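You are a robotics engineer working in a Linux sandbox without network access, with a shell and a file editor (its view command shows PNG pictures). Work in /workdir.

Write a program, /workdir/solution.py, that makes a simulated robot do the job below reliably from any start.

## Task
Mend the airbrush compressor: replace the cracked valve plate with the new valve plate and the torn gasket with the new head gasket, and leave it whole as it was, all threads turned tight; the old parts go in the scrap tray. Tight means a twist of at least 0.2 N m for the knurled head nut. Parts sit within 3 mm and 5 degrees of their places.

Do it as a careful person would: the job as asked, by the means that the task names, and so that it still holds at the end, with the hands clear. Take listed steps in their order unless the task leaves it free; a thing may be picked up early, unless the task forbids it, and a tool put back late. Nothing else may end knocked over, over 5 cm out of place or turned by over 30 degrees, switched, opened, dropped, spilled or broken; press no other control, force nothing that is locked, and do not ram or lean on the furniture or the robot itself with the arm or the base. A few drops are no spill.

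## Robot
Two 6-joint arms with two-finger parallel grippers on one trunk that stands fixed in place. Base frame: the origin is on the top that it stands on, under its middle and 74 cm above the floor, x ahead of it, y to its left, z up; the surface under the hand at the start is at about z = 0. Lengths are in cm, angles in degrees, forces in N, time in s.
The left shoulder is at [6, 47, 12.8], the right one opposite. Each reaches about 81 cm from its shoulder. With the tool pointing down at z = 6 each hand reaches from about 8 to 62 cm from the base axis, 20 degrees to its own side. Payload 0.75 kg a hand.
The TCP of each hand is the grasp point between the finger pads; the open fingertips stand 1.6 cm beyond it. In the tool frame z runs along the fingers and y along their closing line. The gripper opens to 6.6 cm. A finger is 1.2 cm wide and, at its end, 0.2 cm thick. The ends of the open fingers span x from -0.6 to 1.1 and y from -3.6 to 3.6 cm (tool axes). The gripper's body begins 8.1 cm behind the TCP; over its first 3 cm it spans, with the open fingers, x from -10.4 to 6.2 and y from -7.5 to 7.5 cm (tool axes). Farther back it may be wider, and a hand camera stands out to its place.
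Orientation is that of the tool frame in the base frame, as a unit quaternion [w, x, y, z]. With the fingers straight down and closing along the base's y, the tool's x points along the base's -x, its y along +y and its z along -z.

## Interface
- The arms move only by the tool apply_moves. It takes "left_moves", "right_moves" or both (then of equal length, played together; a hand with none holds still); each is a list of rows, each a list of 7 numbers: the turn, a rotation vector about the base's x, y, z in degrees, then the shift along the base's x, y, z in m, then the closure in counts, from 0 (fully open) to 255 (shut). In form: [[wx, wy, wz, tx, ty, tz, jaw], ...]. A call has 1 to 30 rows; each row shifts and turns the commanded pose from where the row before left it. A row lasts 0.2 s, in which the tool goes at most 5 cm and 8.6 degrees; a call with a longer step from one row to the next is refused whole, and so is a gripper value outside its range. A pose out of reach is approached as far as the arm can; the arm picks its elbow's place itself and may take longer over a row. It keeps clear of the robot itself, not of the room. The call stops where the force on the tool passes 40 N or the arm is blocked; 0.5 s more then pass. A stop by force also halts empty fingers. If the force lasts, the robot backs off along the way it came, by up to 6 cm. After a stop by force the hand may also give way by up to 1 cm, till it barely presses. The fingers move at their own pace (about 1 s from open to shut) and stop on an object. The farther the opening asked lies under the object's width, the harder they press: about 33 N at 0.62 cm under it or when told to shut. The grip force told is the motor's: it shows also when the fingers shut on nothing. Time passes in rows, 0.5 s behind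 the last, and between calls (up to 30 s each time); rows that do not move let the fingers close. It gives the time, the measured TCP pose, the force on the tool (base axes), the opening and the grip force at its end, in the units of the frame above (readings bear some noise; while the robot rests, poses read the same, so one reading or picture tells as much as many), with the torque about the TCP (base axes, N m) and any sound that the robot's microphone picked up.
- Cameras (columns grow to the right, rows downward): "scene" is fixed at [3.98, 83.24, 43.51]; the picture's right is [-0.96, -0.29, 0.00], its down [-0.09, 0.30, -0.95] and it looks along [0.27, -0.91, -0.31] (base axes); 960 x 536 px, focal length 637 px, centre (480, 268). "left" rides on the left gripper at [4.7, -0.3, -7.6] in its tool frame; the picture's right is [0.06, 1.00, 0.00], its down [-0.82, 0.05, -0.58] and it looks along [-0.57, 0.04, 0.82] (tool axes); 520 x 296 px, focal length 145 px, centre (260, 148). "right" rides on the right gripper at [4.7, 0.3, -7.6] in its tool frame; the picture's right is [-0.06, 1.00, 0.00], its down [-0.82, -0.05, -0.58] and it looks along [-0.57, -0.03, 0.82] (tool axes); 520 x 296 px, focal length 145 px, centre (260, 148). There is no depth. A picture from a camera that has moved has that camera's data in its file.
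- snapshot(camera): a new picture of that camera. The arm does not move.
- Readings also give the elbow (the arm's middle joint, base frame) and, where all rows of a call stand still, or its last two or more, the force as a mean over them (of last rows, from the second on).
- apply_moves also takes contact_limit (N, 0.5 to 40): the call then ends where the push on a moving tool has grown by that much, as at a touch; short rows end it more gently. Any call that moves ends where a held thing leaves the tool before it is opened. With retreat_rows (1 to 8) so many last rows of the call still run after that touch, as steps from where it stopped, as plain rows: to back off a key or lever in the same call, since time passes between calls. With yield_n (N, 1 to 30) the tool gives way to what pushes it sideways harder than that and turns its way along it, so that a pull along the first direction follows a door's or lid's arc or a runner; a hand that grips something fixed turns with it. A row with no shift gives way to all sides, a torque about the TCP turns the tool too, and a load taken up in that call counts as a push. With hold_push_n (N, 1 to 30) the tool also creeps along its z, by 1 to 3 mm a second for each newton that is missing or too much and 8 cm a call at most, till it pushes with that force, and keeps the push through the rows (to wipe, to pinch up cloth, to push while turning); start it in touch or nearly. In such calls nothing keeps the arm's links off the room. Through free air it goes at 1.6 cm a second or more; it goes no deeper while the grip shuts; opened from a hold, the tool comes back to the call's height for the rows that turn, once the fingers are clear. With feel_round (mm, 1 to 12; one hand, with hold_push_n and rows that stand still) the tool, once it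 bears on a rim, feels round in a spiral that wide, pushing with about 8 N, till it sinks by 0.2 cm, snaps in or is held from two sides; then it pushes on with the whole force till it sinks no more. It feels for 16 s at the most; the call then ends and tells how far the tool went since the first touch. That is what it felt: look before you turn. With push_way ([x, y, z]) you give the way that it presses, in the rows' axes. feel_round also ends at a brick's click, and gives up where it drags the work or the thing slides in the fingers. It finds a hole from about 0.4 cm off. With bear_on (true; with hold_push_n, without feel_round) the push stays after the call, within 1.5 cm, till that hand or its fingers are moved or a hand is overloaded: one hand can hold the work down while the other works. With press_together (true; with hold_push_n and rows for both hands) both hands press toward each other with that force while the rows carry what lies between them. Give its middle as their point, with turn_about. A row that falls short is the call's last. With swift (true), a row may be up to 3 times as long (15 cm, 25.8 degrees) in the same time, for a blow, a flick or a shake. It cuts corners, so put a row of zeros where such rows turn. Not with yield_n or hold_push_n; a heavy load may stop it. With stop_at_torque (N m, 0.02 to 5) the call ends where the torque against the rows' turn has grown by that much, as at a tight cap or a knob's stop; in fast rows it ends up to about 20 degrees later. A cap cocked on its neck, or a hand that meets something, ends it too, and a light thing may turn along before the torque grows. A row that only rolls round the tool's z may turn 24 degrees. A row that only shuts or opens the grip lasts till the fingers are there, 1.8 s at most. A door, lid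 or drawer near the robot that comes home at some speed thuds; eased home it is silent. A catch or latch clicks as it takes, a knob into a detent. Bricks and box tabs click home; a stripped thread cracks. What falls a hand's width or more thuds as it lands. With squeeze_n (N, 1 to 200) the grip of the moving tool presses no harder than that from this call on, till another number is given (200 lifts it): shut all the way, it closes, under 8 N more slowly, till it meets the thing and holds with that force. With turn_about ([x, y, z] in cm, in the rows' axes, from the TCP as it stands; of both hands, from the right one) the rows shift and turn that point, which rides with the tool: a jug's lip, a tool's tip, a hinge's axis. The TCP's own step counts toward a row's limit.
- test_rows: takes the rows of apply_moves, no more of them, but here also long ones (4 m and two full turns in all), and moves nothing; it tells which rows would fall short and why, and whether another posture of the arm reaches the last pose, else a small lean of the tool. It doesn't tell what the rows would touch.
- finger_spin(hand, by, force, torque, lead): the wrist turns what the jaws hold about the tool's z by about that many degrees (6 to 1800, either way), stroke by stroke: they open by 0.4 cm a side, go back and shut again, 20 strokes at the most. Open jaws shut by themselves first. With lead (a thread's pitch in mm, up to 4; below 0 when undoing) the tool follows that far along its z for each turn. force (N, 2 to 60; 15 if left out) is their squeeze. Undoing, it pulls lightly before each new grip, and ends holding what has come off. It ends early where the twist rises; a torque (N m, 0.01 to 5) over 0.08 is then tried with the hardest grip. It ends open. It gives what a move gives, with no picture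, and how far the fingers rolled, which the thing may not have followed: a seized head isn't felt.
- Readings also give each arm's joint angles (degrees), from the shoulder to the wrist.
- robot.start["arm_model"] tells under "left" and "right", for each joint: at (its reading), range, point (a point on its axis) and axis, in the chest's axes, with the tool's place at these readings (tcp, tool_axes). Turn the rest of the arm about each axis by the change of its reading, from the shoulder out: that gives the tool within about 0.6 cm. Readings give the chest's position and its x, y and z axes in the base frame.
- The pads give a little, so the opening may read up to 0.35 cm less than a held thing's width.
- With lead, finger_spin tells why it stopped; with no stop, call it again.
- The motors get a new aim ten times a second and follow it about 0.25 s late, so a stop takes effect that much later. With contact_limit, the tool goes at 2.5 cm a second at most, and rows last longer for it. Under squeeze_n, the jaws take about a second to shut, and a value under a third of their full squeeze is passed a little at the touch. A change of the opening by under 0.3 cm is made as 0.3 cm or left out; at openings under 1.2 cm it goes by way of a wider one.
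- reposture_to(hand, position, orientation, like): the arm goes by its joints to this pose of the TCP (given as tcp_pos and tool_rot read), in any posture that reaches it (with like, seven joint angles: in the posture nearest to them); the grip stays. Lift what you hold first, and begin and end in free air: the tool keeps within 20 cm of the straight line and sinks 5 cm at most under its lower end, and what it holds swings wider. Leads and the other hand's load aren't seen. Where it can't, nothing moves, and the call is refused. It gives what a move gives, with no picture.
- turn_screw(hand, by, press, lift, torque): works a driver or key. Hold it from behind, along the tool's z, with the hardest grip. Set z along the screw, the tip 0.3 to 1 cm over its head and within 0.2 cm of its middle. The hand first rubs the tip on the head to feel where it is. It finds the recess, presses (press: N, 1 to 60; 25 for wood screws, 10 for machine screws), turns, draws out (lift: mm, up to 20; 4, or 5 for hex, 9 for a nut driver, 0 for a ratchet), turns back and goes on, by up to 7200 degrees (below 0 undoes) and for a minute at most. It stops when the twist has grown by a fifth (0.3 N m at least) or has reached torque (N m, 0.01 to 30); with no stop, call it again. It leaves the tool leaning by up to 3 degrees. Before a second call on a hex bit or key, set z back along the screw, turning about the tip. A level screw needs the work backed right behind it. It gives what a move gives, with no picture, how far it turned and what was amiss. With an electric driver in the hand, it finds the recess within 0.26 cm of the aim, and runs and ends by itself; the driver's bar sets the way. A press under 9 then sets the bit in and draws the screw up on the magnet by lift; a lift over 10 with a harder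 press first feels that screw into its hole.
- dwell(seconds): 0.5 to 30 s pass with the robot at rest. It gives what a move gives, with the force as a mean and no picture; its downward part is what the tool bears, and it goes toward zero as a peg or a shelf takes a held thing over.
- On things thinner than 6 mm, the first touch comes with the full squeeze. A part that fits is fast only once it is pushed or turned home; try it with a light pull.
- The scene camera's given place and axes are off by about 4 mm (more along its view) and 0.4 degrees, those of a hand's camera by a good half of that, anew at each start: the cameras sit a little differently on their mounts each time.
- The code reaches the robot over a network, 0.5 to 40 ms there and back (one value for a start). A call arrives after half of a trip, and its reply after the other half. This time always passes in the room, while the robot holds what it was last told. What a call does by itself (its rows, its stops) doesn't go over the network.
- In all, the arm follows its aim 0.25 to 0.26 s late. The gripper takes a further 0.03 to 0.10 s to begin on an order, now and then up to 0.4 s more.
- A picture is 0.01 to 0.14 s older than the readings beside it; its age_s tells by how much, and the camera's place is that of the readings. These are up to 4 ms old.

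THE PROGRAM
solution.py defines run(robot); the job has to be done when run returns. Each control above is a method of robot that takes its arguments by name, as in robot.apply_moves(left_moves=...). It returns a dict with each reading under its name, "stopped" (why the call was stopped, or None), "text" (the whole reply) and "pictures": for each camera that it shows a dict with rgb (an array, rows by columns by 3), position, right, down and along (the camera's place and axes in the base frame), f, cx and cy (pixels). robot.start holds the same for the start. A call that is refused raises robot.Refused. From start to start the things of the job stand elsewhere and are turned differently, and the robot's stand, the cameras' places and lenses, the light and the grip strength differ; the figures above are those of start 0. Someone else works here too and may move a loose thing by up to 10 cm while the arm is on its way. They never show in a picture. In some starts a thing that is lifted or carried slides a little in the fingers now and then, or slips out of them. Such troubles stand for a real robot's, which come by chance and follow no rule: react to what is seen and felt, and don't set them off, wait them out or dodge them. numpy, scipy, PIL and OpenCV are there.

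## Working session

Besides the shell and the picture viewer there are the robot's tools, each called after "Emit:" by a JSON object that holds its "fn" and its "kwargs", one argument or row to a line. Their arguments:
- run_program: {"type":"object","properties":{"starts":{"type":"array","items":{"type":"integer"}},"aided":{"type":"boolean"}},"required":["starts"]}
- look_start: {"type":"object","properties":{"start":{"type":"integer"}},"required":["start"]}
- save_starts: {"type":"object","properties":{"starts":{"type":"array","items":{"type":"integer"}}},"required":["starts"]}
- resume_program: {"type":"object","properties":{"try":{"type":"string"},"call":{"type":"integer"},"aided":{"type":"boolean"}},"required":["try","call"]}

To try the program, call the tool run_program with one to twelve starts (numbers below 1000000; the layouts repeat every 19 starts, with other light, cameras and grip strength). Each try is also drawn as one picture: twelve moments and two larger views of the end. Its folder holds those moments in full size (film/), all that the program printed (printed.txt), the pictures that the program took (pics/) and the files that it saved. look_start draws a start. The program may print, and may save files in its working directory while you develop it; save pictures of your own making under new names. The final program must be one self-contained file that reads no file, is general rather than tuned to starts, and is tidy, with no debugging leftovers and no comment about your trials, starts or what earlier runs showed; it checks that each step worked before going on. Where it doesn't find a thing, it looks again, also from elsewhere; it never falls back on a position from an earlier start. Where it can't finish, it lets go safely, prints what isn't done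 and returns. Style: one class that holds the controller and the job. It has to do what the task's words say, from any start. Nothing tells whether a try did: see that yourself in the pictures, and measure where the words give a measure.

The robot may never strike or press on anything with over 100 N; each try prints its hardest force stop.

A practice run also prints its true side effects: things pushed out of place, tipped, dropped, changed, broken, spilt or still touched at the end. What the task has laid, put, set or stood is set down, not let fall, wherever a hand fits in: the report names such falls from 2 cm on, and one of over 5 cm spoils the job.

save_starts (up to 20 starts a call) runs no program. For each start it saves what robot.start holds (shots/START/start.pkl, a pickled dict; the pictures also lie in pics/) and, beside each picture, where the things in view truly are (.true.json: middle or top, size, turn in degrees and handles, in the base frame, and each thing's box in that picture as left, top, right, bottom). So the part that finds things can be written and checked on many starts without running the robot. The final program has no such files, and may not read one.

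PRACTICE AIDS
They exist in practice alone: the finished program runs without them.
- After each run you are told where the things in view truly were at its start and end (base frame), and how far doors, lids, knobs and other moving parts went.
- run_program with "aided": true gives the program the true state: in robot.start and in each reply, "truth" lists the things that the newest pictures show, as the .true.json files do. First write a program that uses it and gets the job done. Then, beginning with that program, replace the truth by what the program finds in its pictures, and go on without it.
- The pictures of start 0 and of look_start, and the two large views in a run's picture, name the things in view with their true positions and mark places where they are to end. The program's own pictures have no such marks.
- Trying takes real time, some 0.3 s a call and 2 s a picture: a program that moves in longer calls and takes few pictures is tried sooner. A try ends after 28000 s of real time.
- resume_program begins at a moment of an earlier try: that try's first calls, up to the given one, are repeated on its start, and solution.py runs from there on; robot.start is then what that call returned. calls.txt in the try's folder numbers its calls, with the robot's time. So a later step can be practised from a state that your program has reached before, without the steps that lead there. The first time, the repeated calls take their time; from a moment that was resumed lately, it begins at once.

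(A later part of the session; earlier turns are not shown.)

Emit:
{"fn": "run_program", "kwargs": {
  "starts": [3,10,11,13,12,16,17,26],
  "aided": true
}}

```text
start 3: the program ran to its end; ended at 1583 s after 1364 calls; force stops 0; side effects: none; picture: runs/023_start3/film.png
truly, at the start (base frame, cm): airbrush compressor middle [26.2, 1.9, 9.5], turned -78.0 degrees; valve plate middle [22.2, 25.9, 2.0], turned -86.0 degrees; head gasket middle [31.8, 26.5, 1.9], turned -86.0 degrees; cylinder head middle [27.7, 2.2, 14.2], turned -78.0 degrees; head cover middle [27.7, 2.2, 15.9], turned -78.0 degrees; spacer sleeve middle [27.1, 5.3, 16.9], turned -78.0 degrees; spacer sleeve middle [28.4, -0.8, 16.9], turned -78.0 degrees; knurled head nut middle [27.1, 5.3, 18.1], turned -78.0 degrees; knurled head nut middle [28.4, -0.8, 18.1], turned -78.0 degrees; cracked valve plate middle [27.7, 2.2, 12.2], turned -78.0 degrees; torn gasket middle [27.7, 2.2, 12.8], turned -78.0 degrees; scrap tray inside top [25.5, -28.1, 0.4], turned -82.0 degrees; spares board middle [27.0, 26.2, 0.8], turned -86.0 degrees; scrap tray middle [25.5, -28.1, 1.3], turned -82.0 degrees; compressor leaflet middle [56.7, -2.3, 13.3], turned -94.0 degrees
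truly, at the end (base frame, cm): airbrush compressor middle [26.2, 1.9, 9.5], turned -78.0 degrees; valve plate middle [27.7, 2.3, 12.2], turned -78.0 degrees; head gasket middle [27.7, 2.3, 12.8], turned -78.0 degrees; cylinder head middle [27.6, 2.3, 14.2], turned -78.0 degrees; head cover middle [27.6, 2.3, 15.9], turned -78.0 degrees; spacer sleeve middle [27.0, 5.3, 16.9], turned -86.0 degrees; spacer sleeve middle [28.4, -0.8, 16.9], turned -81.0 degrees; knurled head nut middle [27.0, 5.3, 18.1], turned -39.0 degrees; knurled head nut middle [28.4, -0.8, 18.1], turned 141.0 degrees; cracked valve plate middle [21.8, -28.9, 0.8], turned 97.0 degrees; torn gasket middle [28.4, -27.6, 0.7], turned 98.0 degrees; scrap tray inside top [25.1, -28.2, 0.4], turned -82.0 degrees; polishing cloth middle [28.8, -52.4, 1.7], its own corners [[29.6, -53.3, 0.1], [34.1, -43.9, 0.1], [31.4, -45.2, 3.4], [21.4, -65.6, 0.1]], 26% lying open; scrap tray middle [25.1, -28.2, 1.3], turned -82.0 degrees; spares board middle [26.6, 26.5, 0.8], turned -86.0 degrees
END 1364 1582.9 last step 16

start 10: the program ran to its end; ended at 1678 s after 1454 calls; force stops 0; side effects: none; picture: runs/023_start10/film.png
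truly, at the start (base frame, cm): airbrush compressor middle [28.7, 9.3, 9.5], turned -81.0 degrees; valve plate middle [29.2, 37.3, 2.0], turned -93.0 degrees; head gasket middle [38.8, 36.8, 1.9], turned -93.0 degrees; cylinder head middle [30.2, 9.5, 14.2], turned -81.0 degrees; head cover middle [30.2, 9.5, 15.9], turned -81.0 degrees; spacer sleeve middle [29.7, 12.6, 16.9], turned -81.0 degrees; spacer sleeve middle [30.7, 6.5, 16.9], turned -81.0 degrees; knurled head nut middle [29.7, 12.6, 18.1], turned -81.0 degrees; knurled head nut middle [30.7, 6.5, 18.1], turned -81.0 degrees; cracked valve plate middle [30.2, 9.5, 12.2], turned -81.0 degrees; torn gasket middle [30.2, 9.5, 12.8], turned -81.0 degrees; scrap tray inside top [30.6, -19.0, 0.4], turned -78.0 degrees; polishing cloth middle [33.8, -42.4, 1.7], its own corners [[34.6, -43.3, 0.1], [39.1, -33.9, 0.1], [36.4, -35.2, 3.4], [26.4, -55.6, 0.1]], 26% lying open; spares board middle [34.0, 37.0, 0.8], turned -93.0 degrees; folded t-shirt middle [14.1, -70.3, 3.1], turned -89.0 degrees; folded t-shirt middle [14.9, -69.8, 1.0], turned -91.0 degrees
truly, at the end (base frame, cm): airbrush compressor middle [28.7, 9.3, 9.5], turned -81.0 degrees; valve plate middle [30.1, 9.6, 12.2], turned -81.0 degrees; head gasket middle [30.1, 9.5, 12.8], turned -81.0 degrees; cylinder head middle [30.1, 9.6, 14.2], turned -81.0 degrees; head cover middle [30.1, 9.6, 15.9], turned -81.0 degrees; spacer sleeve middle [29.6, 12.6, 16.9], turned -78.0 degrees; spacer sleeve middle [30.6, 6.5, 16.9], turned -82.0 degrees; knurled head nut middle [29.7, 12.6, 18.1], turned 4.0 degrees; knurled head nut middle [30.7, 6.5, 18.1], turned 35.0 degrees; cracked valve plate middle [27.3, -19.9, 0.8], turned 102.0 degrees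; torn gasket middle [33.8, -18.4, 0.7], turned 102.0 degrees; scrap tray inside top [30.6, -19.0, 0.4], turned -78.0 degrees; polishing cloth middle [33.8, -42.4, 1.7], its own corners [[34.6, -43.3, 0.1], [39.1, -33.9, 0.1], [36.4, -35.2, 3.4], [26.4, -55.6, 0.1]], 26% lying open; spares board middle [33.7, 37.1, 0.8], turned -93.0 degrees; scrap tray middle [30.6, -19.0, 1.3], turned -78.0 degrees; folded t-shirt middle [14.1, -70.3, 3.1], turned -89.0 degrees
Once more: the head cover has slipped out of the fingers.
END 1454 1677.6 last step 16

start 11: the program ran to its end; ended at 1562 s after 1324 calls; force stops 0; side effects: none; picture: runs/023_start11/film.png
truly, at the start (base frame, cm): airbrush compressor middle [25.4, 0.9, 9.5], turned -52.0 degrees; valve plate middle [29.4, 28.8, 2.0], turned -106.0 degrees; head gasket middle [38.6, 26.1, 1.9], turned -106.0 degrees; cylinder head middle [26.5, 1.8, 14.2], turned -52.0 degrees; head cover middle [26.5, 1.8, 15.9], turned -52.0 degrees; spacer sleeve middle [24.6, 4.2, 16.9], turned -52.0 degrees; spacer sleeve middle [28.5, -0.6, 16.9], turned -52.0 degrees; knurled head nut middle [24.6, 4.2, 18.1], turned -52.0 degrees; knurled head nut middle [28.5, -0.6, 18.1], turned -52.0 degrees; cracked valve plate middle [26.5, 1.8, 12.2], turned -52.0 degrees; torn gasket middle [26.5, 1.8, 12.8], turned -52.0 degrees; scrap tray inside top [31.4, -30.1, 0.4], turned -101.0 degrees; polishing cloth middle [33.8, -52.4, 1.7], its own corners [[34.6, -53.3, 0.1], [39.1, -43.9, 0.1], [36.4, -45.2, 3.4], [26.4, -65.6, 0.1]], 26% lying open; scrap tray middle [31.4, -30.1, 1.3], turned -101.0 degrees; spares board middle [34.0, 27.5, 0.8], turned -106.0 degrees
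truly, at the end (base frame, cm): airbrush compressor middle [25.4, 0.9, 9.5], turned -52.0 degrees; valve plate middle [26.5, 1.9, 12.2], turned -51.0 degrees; head gasket middle [26.5, 1.9, 12.8], turned -52.0 degrees; cylinder head middle [26.5, 1.9, 14.2], turned -51.0 degrees; head cover middle [26.6, 1.9, 15.9], turned -52.0 degrees; spacer sleeve middle [24.6, 4.3, 16.9], turned -161.0 degrees; spacer sleeve middle [28.5, -0.7, 16.9], turned -49.0 degrees; knurled head nut middle [24.6, 4.3, 18.1], turned -87.0 degrees; knurled head nut middle [28.5, -0.6, 18.1], turned -112.0 degrees; cracked valve plate middle [28.5, -29.6, 0.8], turned 78.0 degrees; torn gasket middle [34.6, -30.7, 0.7], turned 78.0 degrees; scrap tray inside top [32.0, -30.1, 0.4], turned -101.0 degrees; polishing cloth middle [33.8, -52.4, 1.7], its own corners [[34.6, -53.3, 0.1], [39.1, -43.9, 0.1], [36.4, -45.2, 3.4], [26.4, -65.6, 0.1]], 26% lying open; scrap tray middle [32.0, -30.1, 1.3], turned -101.0 degrees; spares board middle [33.8, 27.6, 0.8], turned -106.0 degrees
Once more: the cylinder head has moved.
END 1324 1561.6 last step 16

start 13: the program ran to its end; ended at 1594 s after 1375 calls; force stops 0; side effects: none; picture: runs/023_start13/film.png
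truly, at the start (base frame, cm): airbrush compressor middle [36.9, -4.4, 9.5], turned -96.0 degrees; valve plate middle [27.8, 20.6, 2.0], turned -98.0 degrees; head gasket middle [37.3, 19.2, 1.9], turned -98.0 degrees; cylinder head middle [38.4, -4.6, 14.2], turned -96.0 degrees; head cover middle [38.4, -4.6, 15.9], turned -96.0 degrees; knurled head nut middle [38.7, -1.5, 18.1], turned -96.0 degrees; knurled head nut middle [38.1, -7.7, 18.1], turned -96.0 degrees; cracked valve plate middle [38.4, -4.6, 12.2], turned -96.0 degrees; torn gasket middle [38.4, -4.6, 12.8], turned -96.0 degrees; scrap tray inside top [34.1, -32.4, 0.4], turned -104.0 degrees; scrap tray middle [34.1, -32.4, 1.3], turned -104.0 degrees; compressor leaflet middle [60.6, -6.6, 13.3], turned -94.0 degrees; spares board middle [32.5, 19.9, 0.8], turned -98.0 degrees
truly, at the end (base frame, cm): airbrush compressor middle [36.9, -4.5, 9.5], turned -95.0 degrees; head gasket middle [38.3, -4.6, 12.8], turned -95.0 degrees; cylinder head middle [38.3, -4.6, 14.2], turned -96.0 degrees; head cover middle [38.3, -4.7, 15.9], turned -95.0 degrees; spacer sleeve middle [38.6, -1.5, 16.9], turned -102.0 degrees; spacer sleeve middle [38.1, -7.6, 16.9], turned -128.0 degrees; knurled head nut middle [38.7, -1.5, 18.2], turned 70.0 degrees; knurled head nut middle [38.1, -7.7, 18.1], turned -150.0 degrees; cracked valve plate middle [30.3, -31.5, 0.8], turned 74.0 degrees; torn gasket middle [37.1, -33.5, 0.7], turned 74.0 degrees; scrap tray inside top [34.0, -32.4, 0.4], turned -105.0 degrees; polishing cloth middle [33.8, -57.4, 1.7], its own corners [[34.7, -58.3, 0.1], [39.2, -48.8, 0.1], [36.4, -50.2, 3.4], [26.4, -70.6, 0.1]], 26% lying open; scrap tray middle [34.0, -32.4, 1.3],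 turned -105.0 degrees; spares board middle [32.3, 20.1, 0.8], turned -98.0 degrees
Once more: the first nut is not held well enough.
END 1375 1594.0 last step 16

start 12: the program ran to its end; ended at 1536 s after 1372 calls; force stops 0; side effects: none; picture: runs/023_start12/film.png
truly, at the start (base frame, cm): airbrush compressor middle [25.1, -0.5, 9.5], turned -116.0 degrees; valve plate middle [28.3, 26.1, 2.0], turned -73.0 degrees; head gasket middle [37.5, 28.9, 1.9], turned -73.0 degrees; cylinder head middle [26.4, -1.2, 14.2], turned -116.0 degrees; head cover middle [26.4, -1.2, 15.9], turned -116.0 degrees; spacer sleeve middle [27.8, 1.6, 16.9], turned -116.0 degrees; spacer sleeve middle [25.1, -3.9, 16.9], turned -116.0 degrees; knurled head nut middle [27.8, 1.6, 18.1], turned -116.0 degrees; knurled head nut middle [25.1, -3.9, 18.1], turned -116.0 degrees; cracked valve plate middle [26.4, -1.2, 12.2], turned -116.0 degrees; torn gasket middle [26.4, -1.2, 12.8], turned -116.0 degrees; scrap tray inside top [35.2, -30.1, 0.4], turned -68.0 degrees; spares board middle [32.9, 27.5, 0.8], turned -73.0 degrees; scrap tray middle [35.2, -30.1, 1.3], turned -68.0 degrees
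truly, at the end (base frame, cm): airbrush compressor middle [25.1, -0.5, 9.5], turned -116.0 degrees; valve plate middle [26.4, -1.1, 12.2], turned -116.0 degrees; head gasket middle [26.4, -1.1, 12.8], turned -116.0 degrees; cylinder head middle [26.4, -1.3, 14.2], turned -117.0 degrees; head cover middle [26.4, -1.2, 15.9], turned -117.0 degrees; spacer sleeve middle [27.8, 1.7, 16.9], turned -129.0 degrees; spacer sleeve middle [25.0, -3.9, 16.9], turned 75.0 degrees; knurled head nut middle [27.8, 1.6, 18.1], turned 38.0 degrees; knurled head nut middle [25.1, -4.0, 18.1], turned 159.0 degrees; cracked valve plate middle [37.4, -29.2, 0.8], turned -68.0 degrees; torn gasket middle [31.6, -31.5, 0.7], turned -68.0 degrees; scrap tray inside top [34.7, -30.3, 0.4], turned -68.0 degrees; polishing cloth middle [33.8, -52.4, 1.7], its own corners [[34.7, -53.3, 0.1], [39.2, -43.8, 0.1], [36.4, -45.2, 3.4], [26.4, -65.6, 0.1]], 26% lying open; scrap tray middle [34.7, -30.3, 1.3], turned -68.0 degrees; spares board middle [32.5, 27.6, 0.8], turned -73.0 degrees
END 1372 1536.3 last step 16

start 16: the program ran to its end; ended at 1579 s after 1329 calls; force stops 0; side effects: none; picture: runs/023_start16/film.png
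truly, at the start (base frame, cm): airbrush compressor middle [24.1, 1.4, 9.5], turned -127.0 degrees; valve plate middle [23.7, 27.3, 2.0], turned -96.0 degrees; head gasket middle [33.2, 26.3, 1.9], turned -96.0 degrees; cylinder head middle [25.3, 0.4, 14.2], turned -127.0 degrees; head cover middle [25.3, 0.4, 15.9], turned -127.0 degrees; spacer sleeve middle [27.2, 2.9, 16.9], turned -127.0 degrees; spacer sleeve middle [23.5, -2.0, 16.9], turned -127.0 degrees; knurled head nut middle [27.2, 2.9, 18.1], turned -127.0 degrees; knurled head nut middle [23.5, -2.0, 18.1], turned -127.0 degrees; cracked valve plate middle [25.3, 0.4, 12.2], turned -127.0 degrees; torn gasket middle [25.3, 0.4, 12.8], turned -127.0 degrees; scrap tray inside top [29.9, -30.4, 0.4], turned -116.0 degrees; spares board middle [28.4, 26.8, 0.8], turned -96.0 degrees; scrap tray middle [29.9, -30.4, 1.3], turned -116.0 degrees; compressor leaflet middle [55.7, -0.5, 13.3], turned -89.0 degrees
truly, at the end (base frame, cm): airbrush compressor middle [24.1, 1.4, 9.5], turned -127.0 degrees; valve plate middle [25.3, 0.6, 12.2], turned -127.0 degrees; head gasket middle [25.3, 0.6, 12.8], turned -127.0 degrees; cylinder head middle [25.3, 0.5, 14.2], turned -127.0 degrees; head cover middle [25.3, 0.6, 15.9], turned -127.0 degrees; spacer sleeve middle [27.1, 3.0, 16.9], turned -132.0 degrees; spacer sleeve middle [23.4, -2.1, 16.9], turned -135.0 degrees; knurled head nut middle [27.2, 2.9, 18.1], turned -177.0 degrees; knurled head nut middle [23.5, -2.0, 18.1], turned 165.0 degrees; cracked valve plate middle [32.4, -32.1, 0.8], turned -117.0 degrees; torn gasket middle [26.8, -29.2, 0.7], turned -116.0 degrees; scrap tray inside top [29.6, -30.3, 0.4], turned -116.0 degrees; polishing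 cloth middle [28.8, -52.4, 1.7], its own corners [[29.6, -53.3, 0.1], [34.1, -43.9, 0.1], [31.4, -45.2, 3.4], [21.4, -65.6, 0.1]], 26% lying open; scrap tray middle [29.6, -30.3, 1.3], turned -116.0 degrees; spares board middle [28.2, 27.0, 0.8], turned -96.0 degrees
Once more: the second nut is not seen in its place.
Giving up: the second nut is nowhere to be seen.
Not done: screw the second nut tight.
END 1329 1578.6 last step 16

start 17: the program ran to its end; ended at 1439 s after 1280 calls; force stops 0; side effects: none; picture: runs/023_start17/film.png
truly, at the start (base frame, cm): airbrush compressor middle [28.1, 3.6, 9.5], turned -129.0 degrees; valve plate middle [27.8, 30.5, 2.0], turned -82.0 degrees; head gasket middle [37.3, 31.9, 1.9], turned -82.0 degrees; cylinder head middle [29.2, 2.7, 14.2], turned -129.0 degrees; head cover middle [29.2, 2.7, 15.9], turned -129.0 degrees; spacer sleeve middle [31.2, 5.1, 16.9], turned -129.0 degrees; spacer sleeve middle [27.2, 0.3, 16.9], turned -129.0 degrees; knurled head nut middle [31.2, 5.1, 18.1], turned -129.0 degrees; knurled head nut middle [27.2, 0.3, 18.1], turned -129.0 degrees; cracked valve plate middle [29.2, 2.7, 12.2], turned -129.0 degrees; torn gasket middle [29.2, 2.7, 12.8], turned -129.0 degrees; scrap tray inside top [33.5, -24.6, 0.4], turned -87.0 degrees; polishing cloth middle [33.8, -47.4, 1.7], its own corners [[34.6, -48.3, 0.1], [39.1, -38.9, 0.1], [36.4, -40.2, 3.4], [26.4, -60.6, 0.1]], 26% lying open; scrap tray middle [33.5, -24.6, 1.3], turned -87.0 degrees; spares board middle [32.6, 31.2, 0.8], turned -82.0 degrees; compressor leaflet middle [62.0, 5.3, 13.3], turned -93.0 degrees
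truly, at the end (base frame, cm): airbrush compressor middle [28.0, 3.7, 9.5], turned -129.0 degrees; valve plate middle [29.2, 2.8, 12.2], turned -130.0 degrees; head gasket middle [29.2, 2.8, 12.8], turned -130.0 degrees; cylinder head middle [29.2, 2.8, 14.2], turned -130.0 degrees; head cover middle [29.2, 2.8, 15.9], turned -129.0 degrees; spacer sleeve middle [31.1, 5.1, 16.9], turned -126.0 degrees; spacer sleeve middle [27.2, 0.4, 16.9], turned -131.0 degrees; knurled head nut middle [31.2, 5.1, 18.1], turned 135.0 degrees; knurled head nut middle [27.2, 0.3, 18.1], turned -167.0 degrees; cracked valve plate middle [36.6, -24.7, 0.8], turned -87.0 degrees; torn gasket middle [29.6, -24.9, 0.7], turned -88.0 degrees; scrap tray inside top [33.5, -24.6, 0.4], turned -87.0 degrees; polishing cloth middle [33.8, -47.4, 1.7], its own corners [[34.6, -48.3, 0.1], [39.1, -38.9, 0.1], [36.4, -40.2, 3.4], [26.4, -60.6, 0.1]], 26% lying open; spares board middle [32.2, 31.4, 0.8], turned -82.0 degrees; scrap tray middle [33.5, -24.6, 1.3], turned -87.0 degrees; folded t-shirt middle [14.1, -75.3, 3.1], turned -89.0 degrees
END 1280 1439.3 last step 16

start 26: the program ran to its end; ended at 1660 s after 1496 calls; force stops 0; side effects: none; picture: runs/023_start26/film.png
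truly, at the start (base frame, cm): airbrush compressor middle [29.6, 7.9, 9.5], turned -133.0 degrees; valve plate middle [27.8, 36.3, 2.0], turned -91.0 degrees; head gasket middle [37.4, 36.2, 1.9], turned -91.0 degrees; cylinder head middle [30.7, 6.9, 14.2], turned -133.0 degrees; head cover middle [30.7, 6.9, 15.9], turned -133.0 degrees; spacer sleeve middle [32.8, 9.2, 16.9], turned -133.0 degrees; spacer sleeve middle [28.6, 4.6, 16.9], turned -133.0 degrees; knurled head nut middle [32.8, 9.2, 18.1], turned -133.0 degrees; knurled head nut middle [28.6, 4.6, 18.1], turned -133.0 degrees; cracked valve plate middle [30.7, 6.9, 12.2], turned -133.0 degrees; torn gasket middle [30.7, 6.9, 12.8], turned -133.0 degrees; scrap tray inside top [31.4, -17.5, 0.4], turned -85.0 degrees; polishing cloth middle [33.8, -42.4, 1.7], its own corners [[34.6, -43.3, 0.1], [39.1, -33.9, 0.1], [36.4, -35.2, 3.4], [26.4, -55.6, 0.1]], 26% lying open; spares board middle [32.6, 36.3, 0.8], turned -91.0 degrees; folded t-shirt middle [14.1, -70.3, 3.1], turned -89.0 degrees; folded t-shirt middle [14.9, -69.8, 1.0], turned -91.0 degrees
truly, at the end (base frame, cm): airbrush compressor middle [29.6, 8.0, 9.5], turned -133.0 degrees; valve plate middle [30.7, 7.0, 12.2], turned -133.0 degrees; head gasket middle [30.6, 7.0, 12.8], turned -132.0 degrees; cylinder head middle [30.7, 7.0, 14.2], turned -133.0 degrees; head cover middle [30.7, 7.1, 15.9], turned -133.0 degrees; spacer sleeve middle [32.8, 9.3, 16.9], turned 77.0 degrees; spacer sleeve middle [28.6, 4.7, 16.9], turned -131.0 degrees; knurled head nut middle [32.8, 9.2, 18.1], turned -33.0 degrees; knurled head nut middle [28.6, 4.7, 18.1], turned 147.0 degrees; cracked valve plate middle [27.5, -18.1, 0.8], turned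 96.0 degrees; torn gasket middle [34.2, -17.4, 0.7], turned 95.0 degrees; scrap tray inside top [31.1, -17.6, 0.4], turned -85.0 degrees; polishing cloth middle [33.8, -42.4, 1.7], its own corners [[34.6, -43.3, 0.1], [39.1, -33.9, 0.1], [36.4, -35.2, 3.4], [26.4, -55.6, 0.1]], 26% lying open; spares board middle [32.4, 36.3, 0.8], turned -91.0 degrees; scrap tray middle [31.1, -17.6, 1.3], turned -85.0 degrees; folded t-shirt middle [14.1, -70.3, 3.1], turned -89.0 degrees
END 1496 1660.1 last step 16
```

```bash
cd /workdir/runs; for d in 023_*; do echo $d; grep -E "stroke" $d/trace.txt | awk '{ if (NF>20 || 1) print }' | awk '{n=NF; s=""; for(i=1;i<=10&&i<=n;i++) s=s" "$i; t=""; for(i=(n-7>11?n-7:11);i<=n;i++) t=t" "$i; print s" ..."t}' | grep -E "wound (19|2[0-9])[0-9][0-9]"; done; ls 023_start3; cat 023_start3/printed.txt | tail -30
```

```text
023_start10
 stroke 1430 at [30.25 6.45 19.17] friction 0.08 wound 2205 ... 0.11/2.31 0.14/2.31 0.10/2.31 0.12/2.31 0.11/2.31 0.09/2.31 0.08/2.31 0.12/2.31
 stroke 1447 at [30.26 6.53 19.21] friction 0.08 wound 2242 ... 0.30/2.31 0.31/2.31 0.35/2.31 0.36/2.31 0.40/2.31 0.38/2.31 0.45/2.31 0.48/2.31
023_start11
 stroke 1085 at [24.98 4.28 19.02] friction 0.08 wound 2176 ... 0.25/2.32 0.29/2.32 0.30/2.32 0.33/2.32 0.32/2.32 0.35/2.32 0.40/2.32 0.39/2.32
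 stroke 1300 at [28.66 -0.63 19.78] friction 0.09 wound 2205 ... 0.12/2.30 0.13/2.30 0.14/2.30 0.12/2.30 0.15/2.30 0.11/2.30 0.11/2.30 0.15/2.30
023_start12
 stroke 1108 at [27.85 1.85 18.83] friction 0.08 wound 2205 ... 0.10/2.31 0.08/2.31 0.08/2.31 0.09/2.31 0.09/2.31 0.08/2.31 0.11/2.31 0.11/2.31
 stroke 1132 at [27.79 1.93 19.43] friction 0.08 wound 2280 ... 0.24/2.31 0.29/2.31 0.29/2.31 0.34/2.31 0.38/2.31 0.33/2.31 0.39/2.31 0.40/2.31
 stroke 1350 at [25.08 -3.74 19.24] friction 0.08 wound 2205 ... 0.13/2.31 0.10/2.31 0.06/2.31 0.12/2.31 0.09/2.31 0.08/2.31 0.14/2.31 0.11/2.31
 stroke 1364 at [25.12 -3.61 19.35] friction 0.08 wound 2242 ... 0.27/2.31 0.32/2.31 0.30/2.31 0.32/2.31 0.36/2.31 0.37/2.31 0.40/2.31 0.45/2.31
023_start13
 stroke 1139 at [38.33 -1.33 19.19] friction 0.08 wound 1935 ... 0.10/2.35 0.14/2.35 0.10/2.33 0.11/2.33 0.09/2.33 0.09/2.33 0.15/2.33 0.13/2.31
 stroke 1157 at [38.32 -1.37 18.27] friction 0.08 wound 2006 ... 0.21/2.20 0.13/2.20 0.17/2.20 0.17/2.20 0.22/2.20 0.29/2.20 0.40/2.20 0.51/2.20
 stroke 1356 at [37.66 -7.39 19.01] friction 0.08 wound 2205 ... 0.10/2.31 0.14/2.31 0.13/2.31 0.16/2.31 0.14/2.31 0.19/2.31 0.22/2.31 0.21/2.31
 stroke 1367 at [37.7 -7.34 18.88] friction 0.08 wound 2224 ... 0.29/2.33 0.33/2.33 0.34/2.33 0.35/2.33 0.33/2.33 0.35/2.33 0.39/2.33 0.43/2.33
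023_start16
 stroke 1046 at [26.88 3.14 19.24] friction 0.08 wound 2205 ... 0.11/2.31 0.13/2.31 0.15/2.31 0.18/2.31 0.20/2.31 0.19/2.31 0.18/2.31 0.23/2.31
 stroke 1057 at [26.84 3.14 19.34] friction 0.08 wound 2224 ... 0.27/2.31 0.31/2.31 0.27/2.31 0.31/2.31 0.35/2.31 0.34/2.31 0.43/2.31 0.41/2.31
 stroke 1262 at [23.1 -1.67 19.24] friction 0.09 wound 2205 ... 0.13/2.31 0.10/2.31 0.08/2.31 0.12/2.31 0.11/2.31 0.13/2.31 0.14/2.31 0.11/2.31
 stroke 1278 at [23.04 -1.68 19.11] friction 0.09 wound 2241 ... 0.24/2.31 0.27/2.31 0.30/2.31 0.34/2.31 0.33/2.31 0.34/2.31 0.42/2.31 0.42/2.31
023_start17
 stroke 1053 at [31.43 5.21 19.09] friction 0.08 wound 2232 ... 0.30/2.32 0.28/2.32 0.36/2.32 0.35/2.32 0.34/2.32 0.37/2.32 0.38/2.32 0.43/2.32
 stroke 1258 at [27.44 0.47 19.08] friction 0.09 wound 2205 ... 0.12/2.30 0.10/2.30 0.08/2.30 0.06/2.30 0.10/2.30 0.12/2.30 0.09/2.30 0.16/2.30
023_start26
 stroke 1169 at [32.07 9.05 19.33] friction 0.08 wound 2205 ... 0.13/2.32 0.11/2.32 0.12/2.32 0.09/2.32 0.15/2.32 0.08/2.32 0.09/2.32 0.12/2.32
 stroke 1222 at [32.08 9.07 19.27] friction 0.08 wound 2450 ... 0.30/2.32 0.30/2.32 0.36/2.32 0.32/2.32 0.34/2.32 0.35/2.32 0.38/2.32 0.38/2.32
 stroke 1432 at [27.86 4.5 19.07] friction 0.09 wound 2205 ... 0.10/2.32 0.13/2.32 0.11/2.32 0.10/2.32 0.08/2.32 0.11/2.32 0.10/2.32 0.11/2.32
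 stroke 1488 at [27.91 4.49 18.93] friction 0.09 wound 2486 ... 0.32/2.32 0.32/2.32 0.37/2.32 0.40/2.32 0.35/2.32 0.38/2.32 0.43/2.32 0.44/2.32
023_start3
 stroke 1098 at [27.02 5.73 19.19] friction 0.08 wound 2205 ... 0.12/2.32 0.14/2.32 0.15/2.32 0.19/2.32 0.19/2.32 0.22/2.32 0.15/2.32 0.23/2.32
 stroke 1108 at [27.06 5.71 19.15] friction 0.08 wound 2223 ... 0.27/2.32 0.27/2.32 0.32/2.32 0.32/2.32 0.37/2.32 0.36/2.32 0.39/2.32 0.40/2.32
 stroke 1314 at [28.47 -0.48 19.12] friction 0.08 wound 2205 ... 0.12/2.32 0.11/2.32 0.12/2.32 0.09/2.32 0.10/2.32 0.11/2.32 0.11/2.32 0.17/2.32
 stroke 1357 at [28.5 -0.47 19.43] friction 0.08 wound 2394 ... 0.34/2.32 0.33/2.32 0.37/2.32 0.37/2.32 0.38/2.32 0.37/2.32 0.44/2.32 0.46/2.32
calls.txt
film
film.png
log.pkl
pics
printed.txt
solution.py
trace.txt
END 1364 1582.9 last step 16
```

```bash
cd /workdir/runs; sed -n '/STEP 15/,/STEP 16/p' 023_start13/trace.txt | cut -c1-900 | tail -40; echo; sed -n '/STEP 16/,$p' 023_start16/trace.txt | cut -c1-260 | sed -n '/stroke/,$p' | tail -42 | head -24
```

```text
  sight 1011 compressor  True 0.63 1 chg [-0.04  0.04  0.    0.    0.    0.02] off [-0.12 -0.38  0.22]
  lower 1015 calls 4 until 1.90 got 1.89 miss [-0.04 -0.13] [ 1.8  -1.39  0.15] F [-8.9, -11.8, -5.5]
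  sight 1016 compressor  True 0.6 1 chg [-0.02  0.02  0.    0.    0.    0.01] off [-0.13 -0.36  0.23]
  lower 1020 calls 4 until 0.00 got 0.03 miss [-0.04  0.04] [ 0.54 -0.16 -0.06] F [3.1, 5.1, 4.0]
  shut 1026 first nut 2.53 7.9
  settle 1039 calls 4 [ 0.15 -0.03] [-0.04 -0.05] dz 0.06
  stroke 1039 at [38.1  -1.49 19.15] friction 0.08 wound 315 0.06/4.03 0.08/4.03 0.11/4.03 0.08/4.03 0.09/4.03 0.12/2.40 0.14/2.40 0.15/2.38 0.11/2.38 0.13/2.38 0.10/2.38 0.14/2.38
  shut 1040 first nut 2.38 8.0
  settle 1051 calls 2 [0.11 0.1 ] [0.07 0.01] dz -0.36
  stroke 1051 at [38.13 -1.34 18.9 ] friction 0.08 wound 630 0.10/2.38 0.15/2.38 0.09/2.38 0.13/2.38 0.10/2.38 0.12/2.38 0.07/2.38
  shut 1052 first nut 2.18 8.8
  settle 1063 calls 2 [-0.32 -0.21] [-0.06  0.04] dz 0.41
  stroke 1063 at [38.26 -1.32 18.35] friction 0.08 wound 945 0.11/2.20 0.11/2.18 0.13/2.20 0.14/2.20 0.10/2.20 0.12/2.18 0.10/2.18
  shut 1064 first nut 2.38 9.4
  settle 1076 calls 3 [0.13 0.15] [0.04 0.05] dz -0.19
  stroke 1076 at [38.13 -1.16 19.07] friction 0.08 wound 1260 0.10/2.40 0.11/2.40 0.09/2.38 0.13/2.38 0.13/2.38 0.14/2.38 0.13/2.38
  shut 1077 first nut 2.13 9.0
  stroke 1078 at [38.29 -1.3  18.37] friction 0.08 wound 1305 0.14/2.16
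>> Once more: the first nut is not held well enough.
STEP 15 screw the first nut tight call 1079 time 1246.8
  travel 1080 right [ 38.24  -1.34  23.14   6.13  -4.33 160.  ] miss [-0.19  0.16 -0.57] [ 3.63 -2.38 -0.25]
  sight 1081 compressor  True 0.57 4 chg [ 0.   -0.01  0.    0.    0.   -0.01] off [-0.23 -0.38  0.22]
  lower 1085 calls 4 until 1.90 got 1.89 miss [0.02 0.02] [ 2.65 -1.97  0.19] F [9.9, 13.2, 5.0]
  sight 1086 compressor  True 0.57 4 chg [-0. -0.  0.  0.  0. -0.] off [-0.23 -0.38  0.22]
  lower 1092 calls 6 until 0.00 got -0.28 miss [0.07 0.13] [ 0.51 -0.44 -0.02] F [5.1, 6.9, 3.1]
  settle 1093 calls 1 [0.07 0.13] [0.   0.09] dz -0.37
  shut 1099 first nut 2.38 9.2
  settle 1112 calls 4 [-0.52  0.21] [ 0.1  -0.02] dz 0.68
  stroke 1112 at [38.2  -1.24 18.81] friction 0.08 wound 1620 0.07/4.25 0.08/4.25 0.08/4.25 0.08/4.25 0.08/4.25 0.11/2.38 0.13/2.38 0.10/2.38 0.14/2.38 0.09/2.40 0.12/2.38 0.14/2.38
  shut 1113 first nut 2.4 8.7
  settle 1139 calls 4 [0.2  0.06] [0.05 0.01] dz -0.84
  stroke 1139 at [38.33 -1.33 19.19] friction 0.08 wound 1935 0.12/2.44 0.11/2.42 0.09/2.38 0.15/2.40 0.10/2.42 0.11/2.38 0.13/2.38 0.11/2.38 0.11/2.38 0.10/2.38 0.13/2.35 0.12/2.35 0.10/2.35 0.14/2.35 0.10/2.33 0.11/2.33 0.09/2.33 0.09/2.33 0.15/2.33 0.13/2.31
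  shut 1140 first nut 2.27 9.1
  stroke 1157 at [38.32 -1.37 18.27] friction 0.08 wound 2006 0.15/2.20 0.15/2.20 0.12/2.20 0.13/2.20 0.15/2.20 0.18/2.20 0.20/2.20 0.20/2.20 0.18/2.20 0.21/2.20 0.13/2.20 0.17/2.20 0.17/2.20 0.22/2.20 0.29/2.20 0.40/2.20 0.51/2.20
  lift 1160 calls 2 True [-0.14 -0.16  2.29] F [-8.7, -11.4, -6.3]
  sight 1161 compressor  True 0.49 4 chg [ 0.01 -0.01  0.    0.    0.    0.01] off [-0.22 -0.39  0.22]
  sight 1161 first nut compressor True 0.63 4 chg [-0.06  0.1  -0.   -0.01 -0.    0.  ] ERR [ 0.15  0.01 -0.05] true [38.6, -1.5, 18.2] yaw 70.0 tilt 0
  travel 1162 right [ 30.   -44.18  28.     0.     0.     0.  ] miss [ 0.13  0.08 -0.01] [ 0.06 -0.29  0.67]
>> Done: screw the first nut tight.
STEP 16 screw the second nut tight call 1163 time 1341.9

  travel 1290 right [22.31 -3.63 16.    0.    0.    0.  ] miss [-0.03  0.11  6.35] [-0.21  0.06 -0.49]
  search 1291 second nut False 0.17 4  
  travel 1292 right [22.31 -3.63 16.    0.    0.   90.  ] miss [-0.02  0.08  6.26] [-0.27  0.03 -0.36]
  search 1293 second nut False 0 0  
  travel 1294 right [ 22.31  -3.63  16.     0.     0.   -90.  ] miss [-0.03  0.09  6.12] [-0.13  0.02  0.66]
  search 1295 second nut False 0.0 4  
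  travel 1296 right [22.31 -3.63 26.    0.    0.    0.  ] miss [-0.14 -0.13  0.28] [ 0.18  0.01 -0.57]
  search 1297 second nut False 0.17 7  
  travel 1298 right [22.31 -3.63 26.    0.    0.   90.  ] miss [-0.11 -0.16  0.33] [ 0.07  0.02 -0.38]
  search 1299 second nut False 0.17 6  
  travel 1300 right [ 22.31  -3.63  26.     0.     0.   -90.  ] miss [-0.1  -0.09  0.31] [ 0.18 -0.11  0.43]
  search 1301 second nut False 0.28 7  
  travel 1302 right [ 22.  -26.   31.    0.   18.  -52.7] miss [-0.01  0.12 -0.06] [-0.06 -0.49  0.15]
  search 1303 second nut False 0.28 7  
  travel 1304 right [ 25.   -20.    31.     0.     0.   -54.87] miss [-0.12 -0.39  0.05] [ 0.02  0.42 -0.03]
  search 1305 second nut False 0.17 7  
  travel 1306 right [ 38.   -20.    31.     0.     0.   -40.16] miss [-0.37 -0.02  0.14] [ 0.07 -0.06 -0.25]
  search 1307 second nut False 0.2 7  
  travel 1308 right [ 30.   -44.18  28.     0.     0.     0.  ] miss [0.06 0.11 0.11] [-0.16  0.04  0.16]
  travel 1310 left [22.35  0.13 16.    0.    0.    0.  ] miss [0.11 0.4  6.8 ] [-0.4  -0.09  0.33]
  search 1311 second nut False 0.0 4  
  travel 1312 left [22.35  0.13 16.    0.    0.   90.  ] miss [0.13 0.31 6.84] [-0.27 -0.16 -0.04]
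  search 1313 second nut False 0 0  
  travel 1314 left [ 22.35   0.13  16.     0.     0.   -90.  ] miss [0.11 0.18 6.9 ] [-0.54 -0.09  0.57]
```

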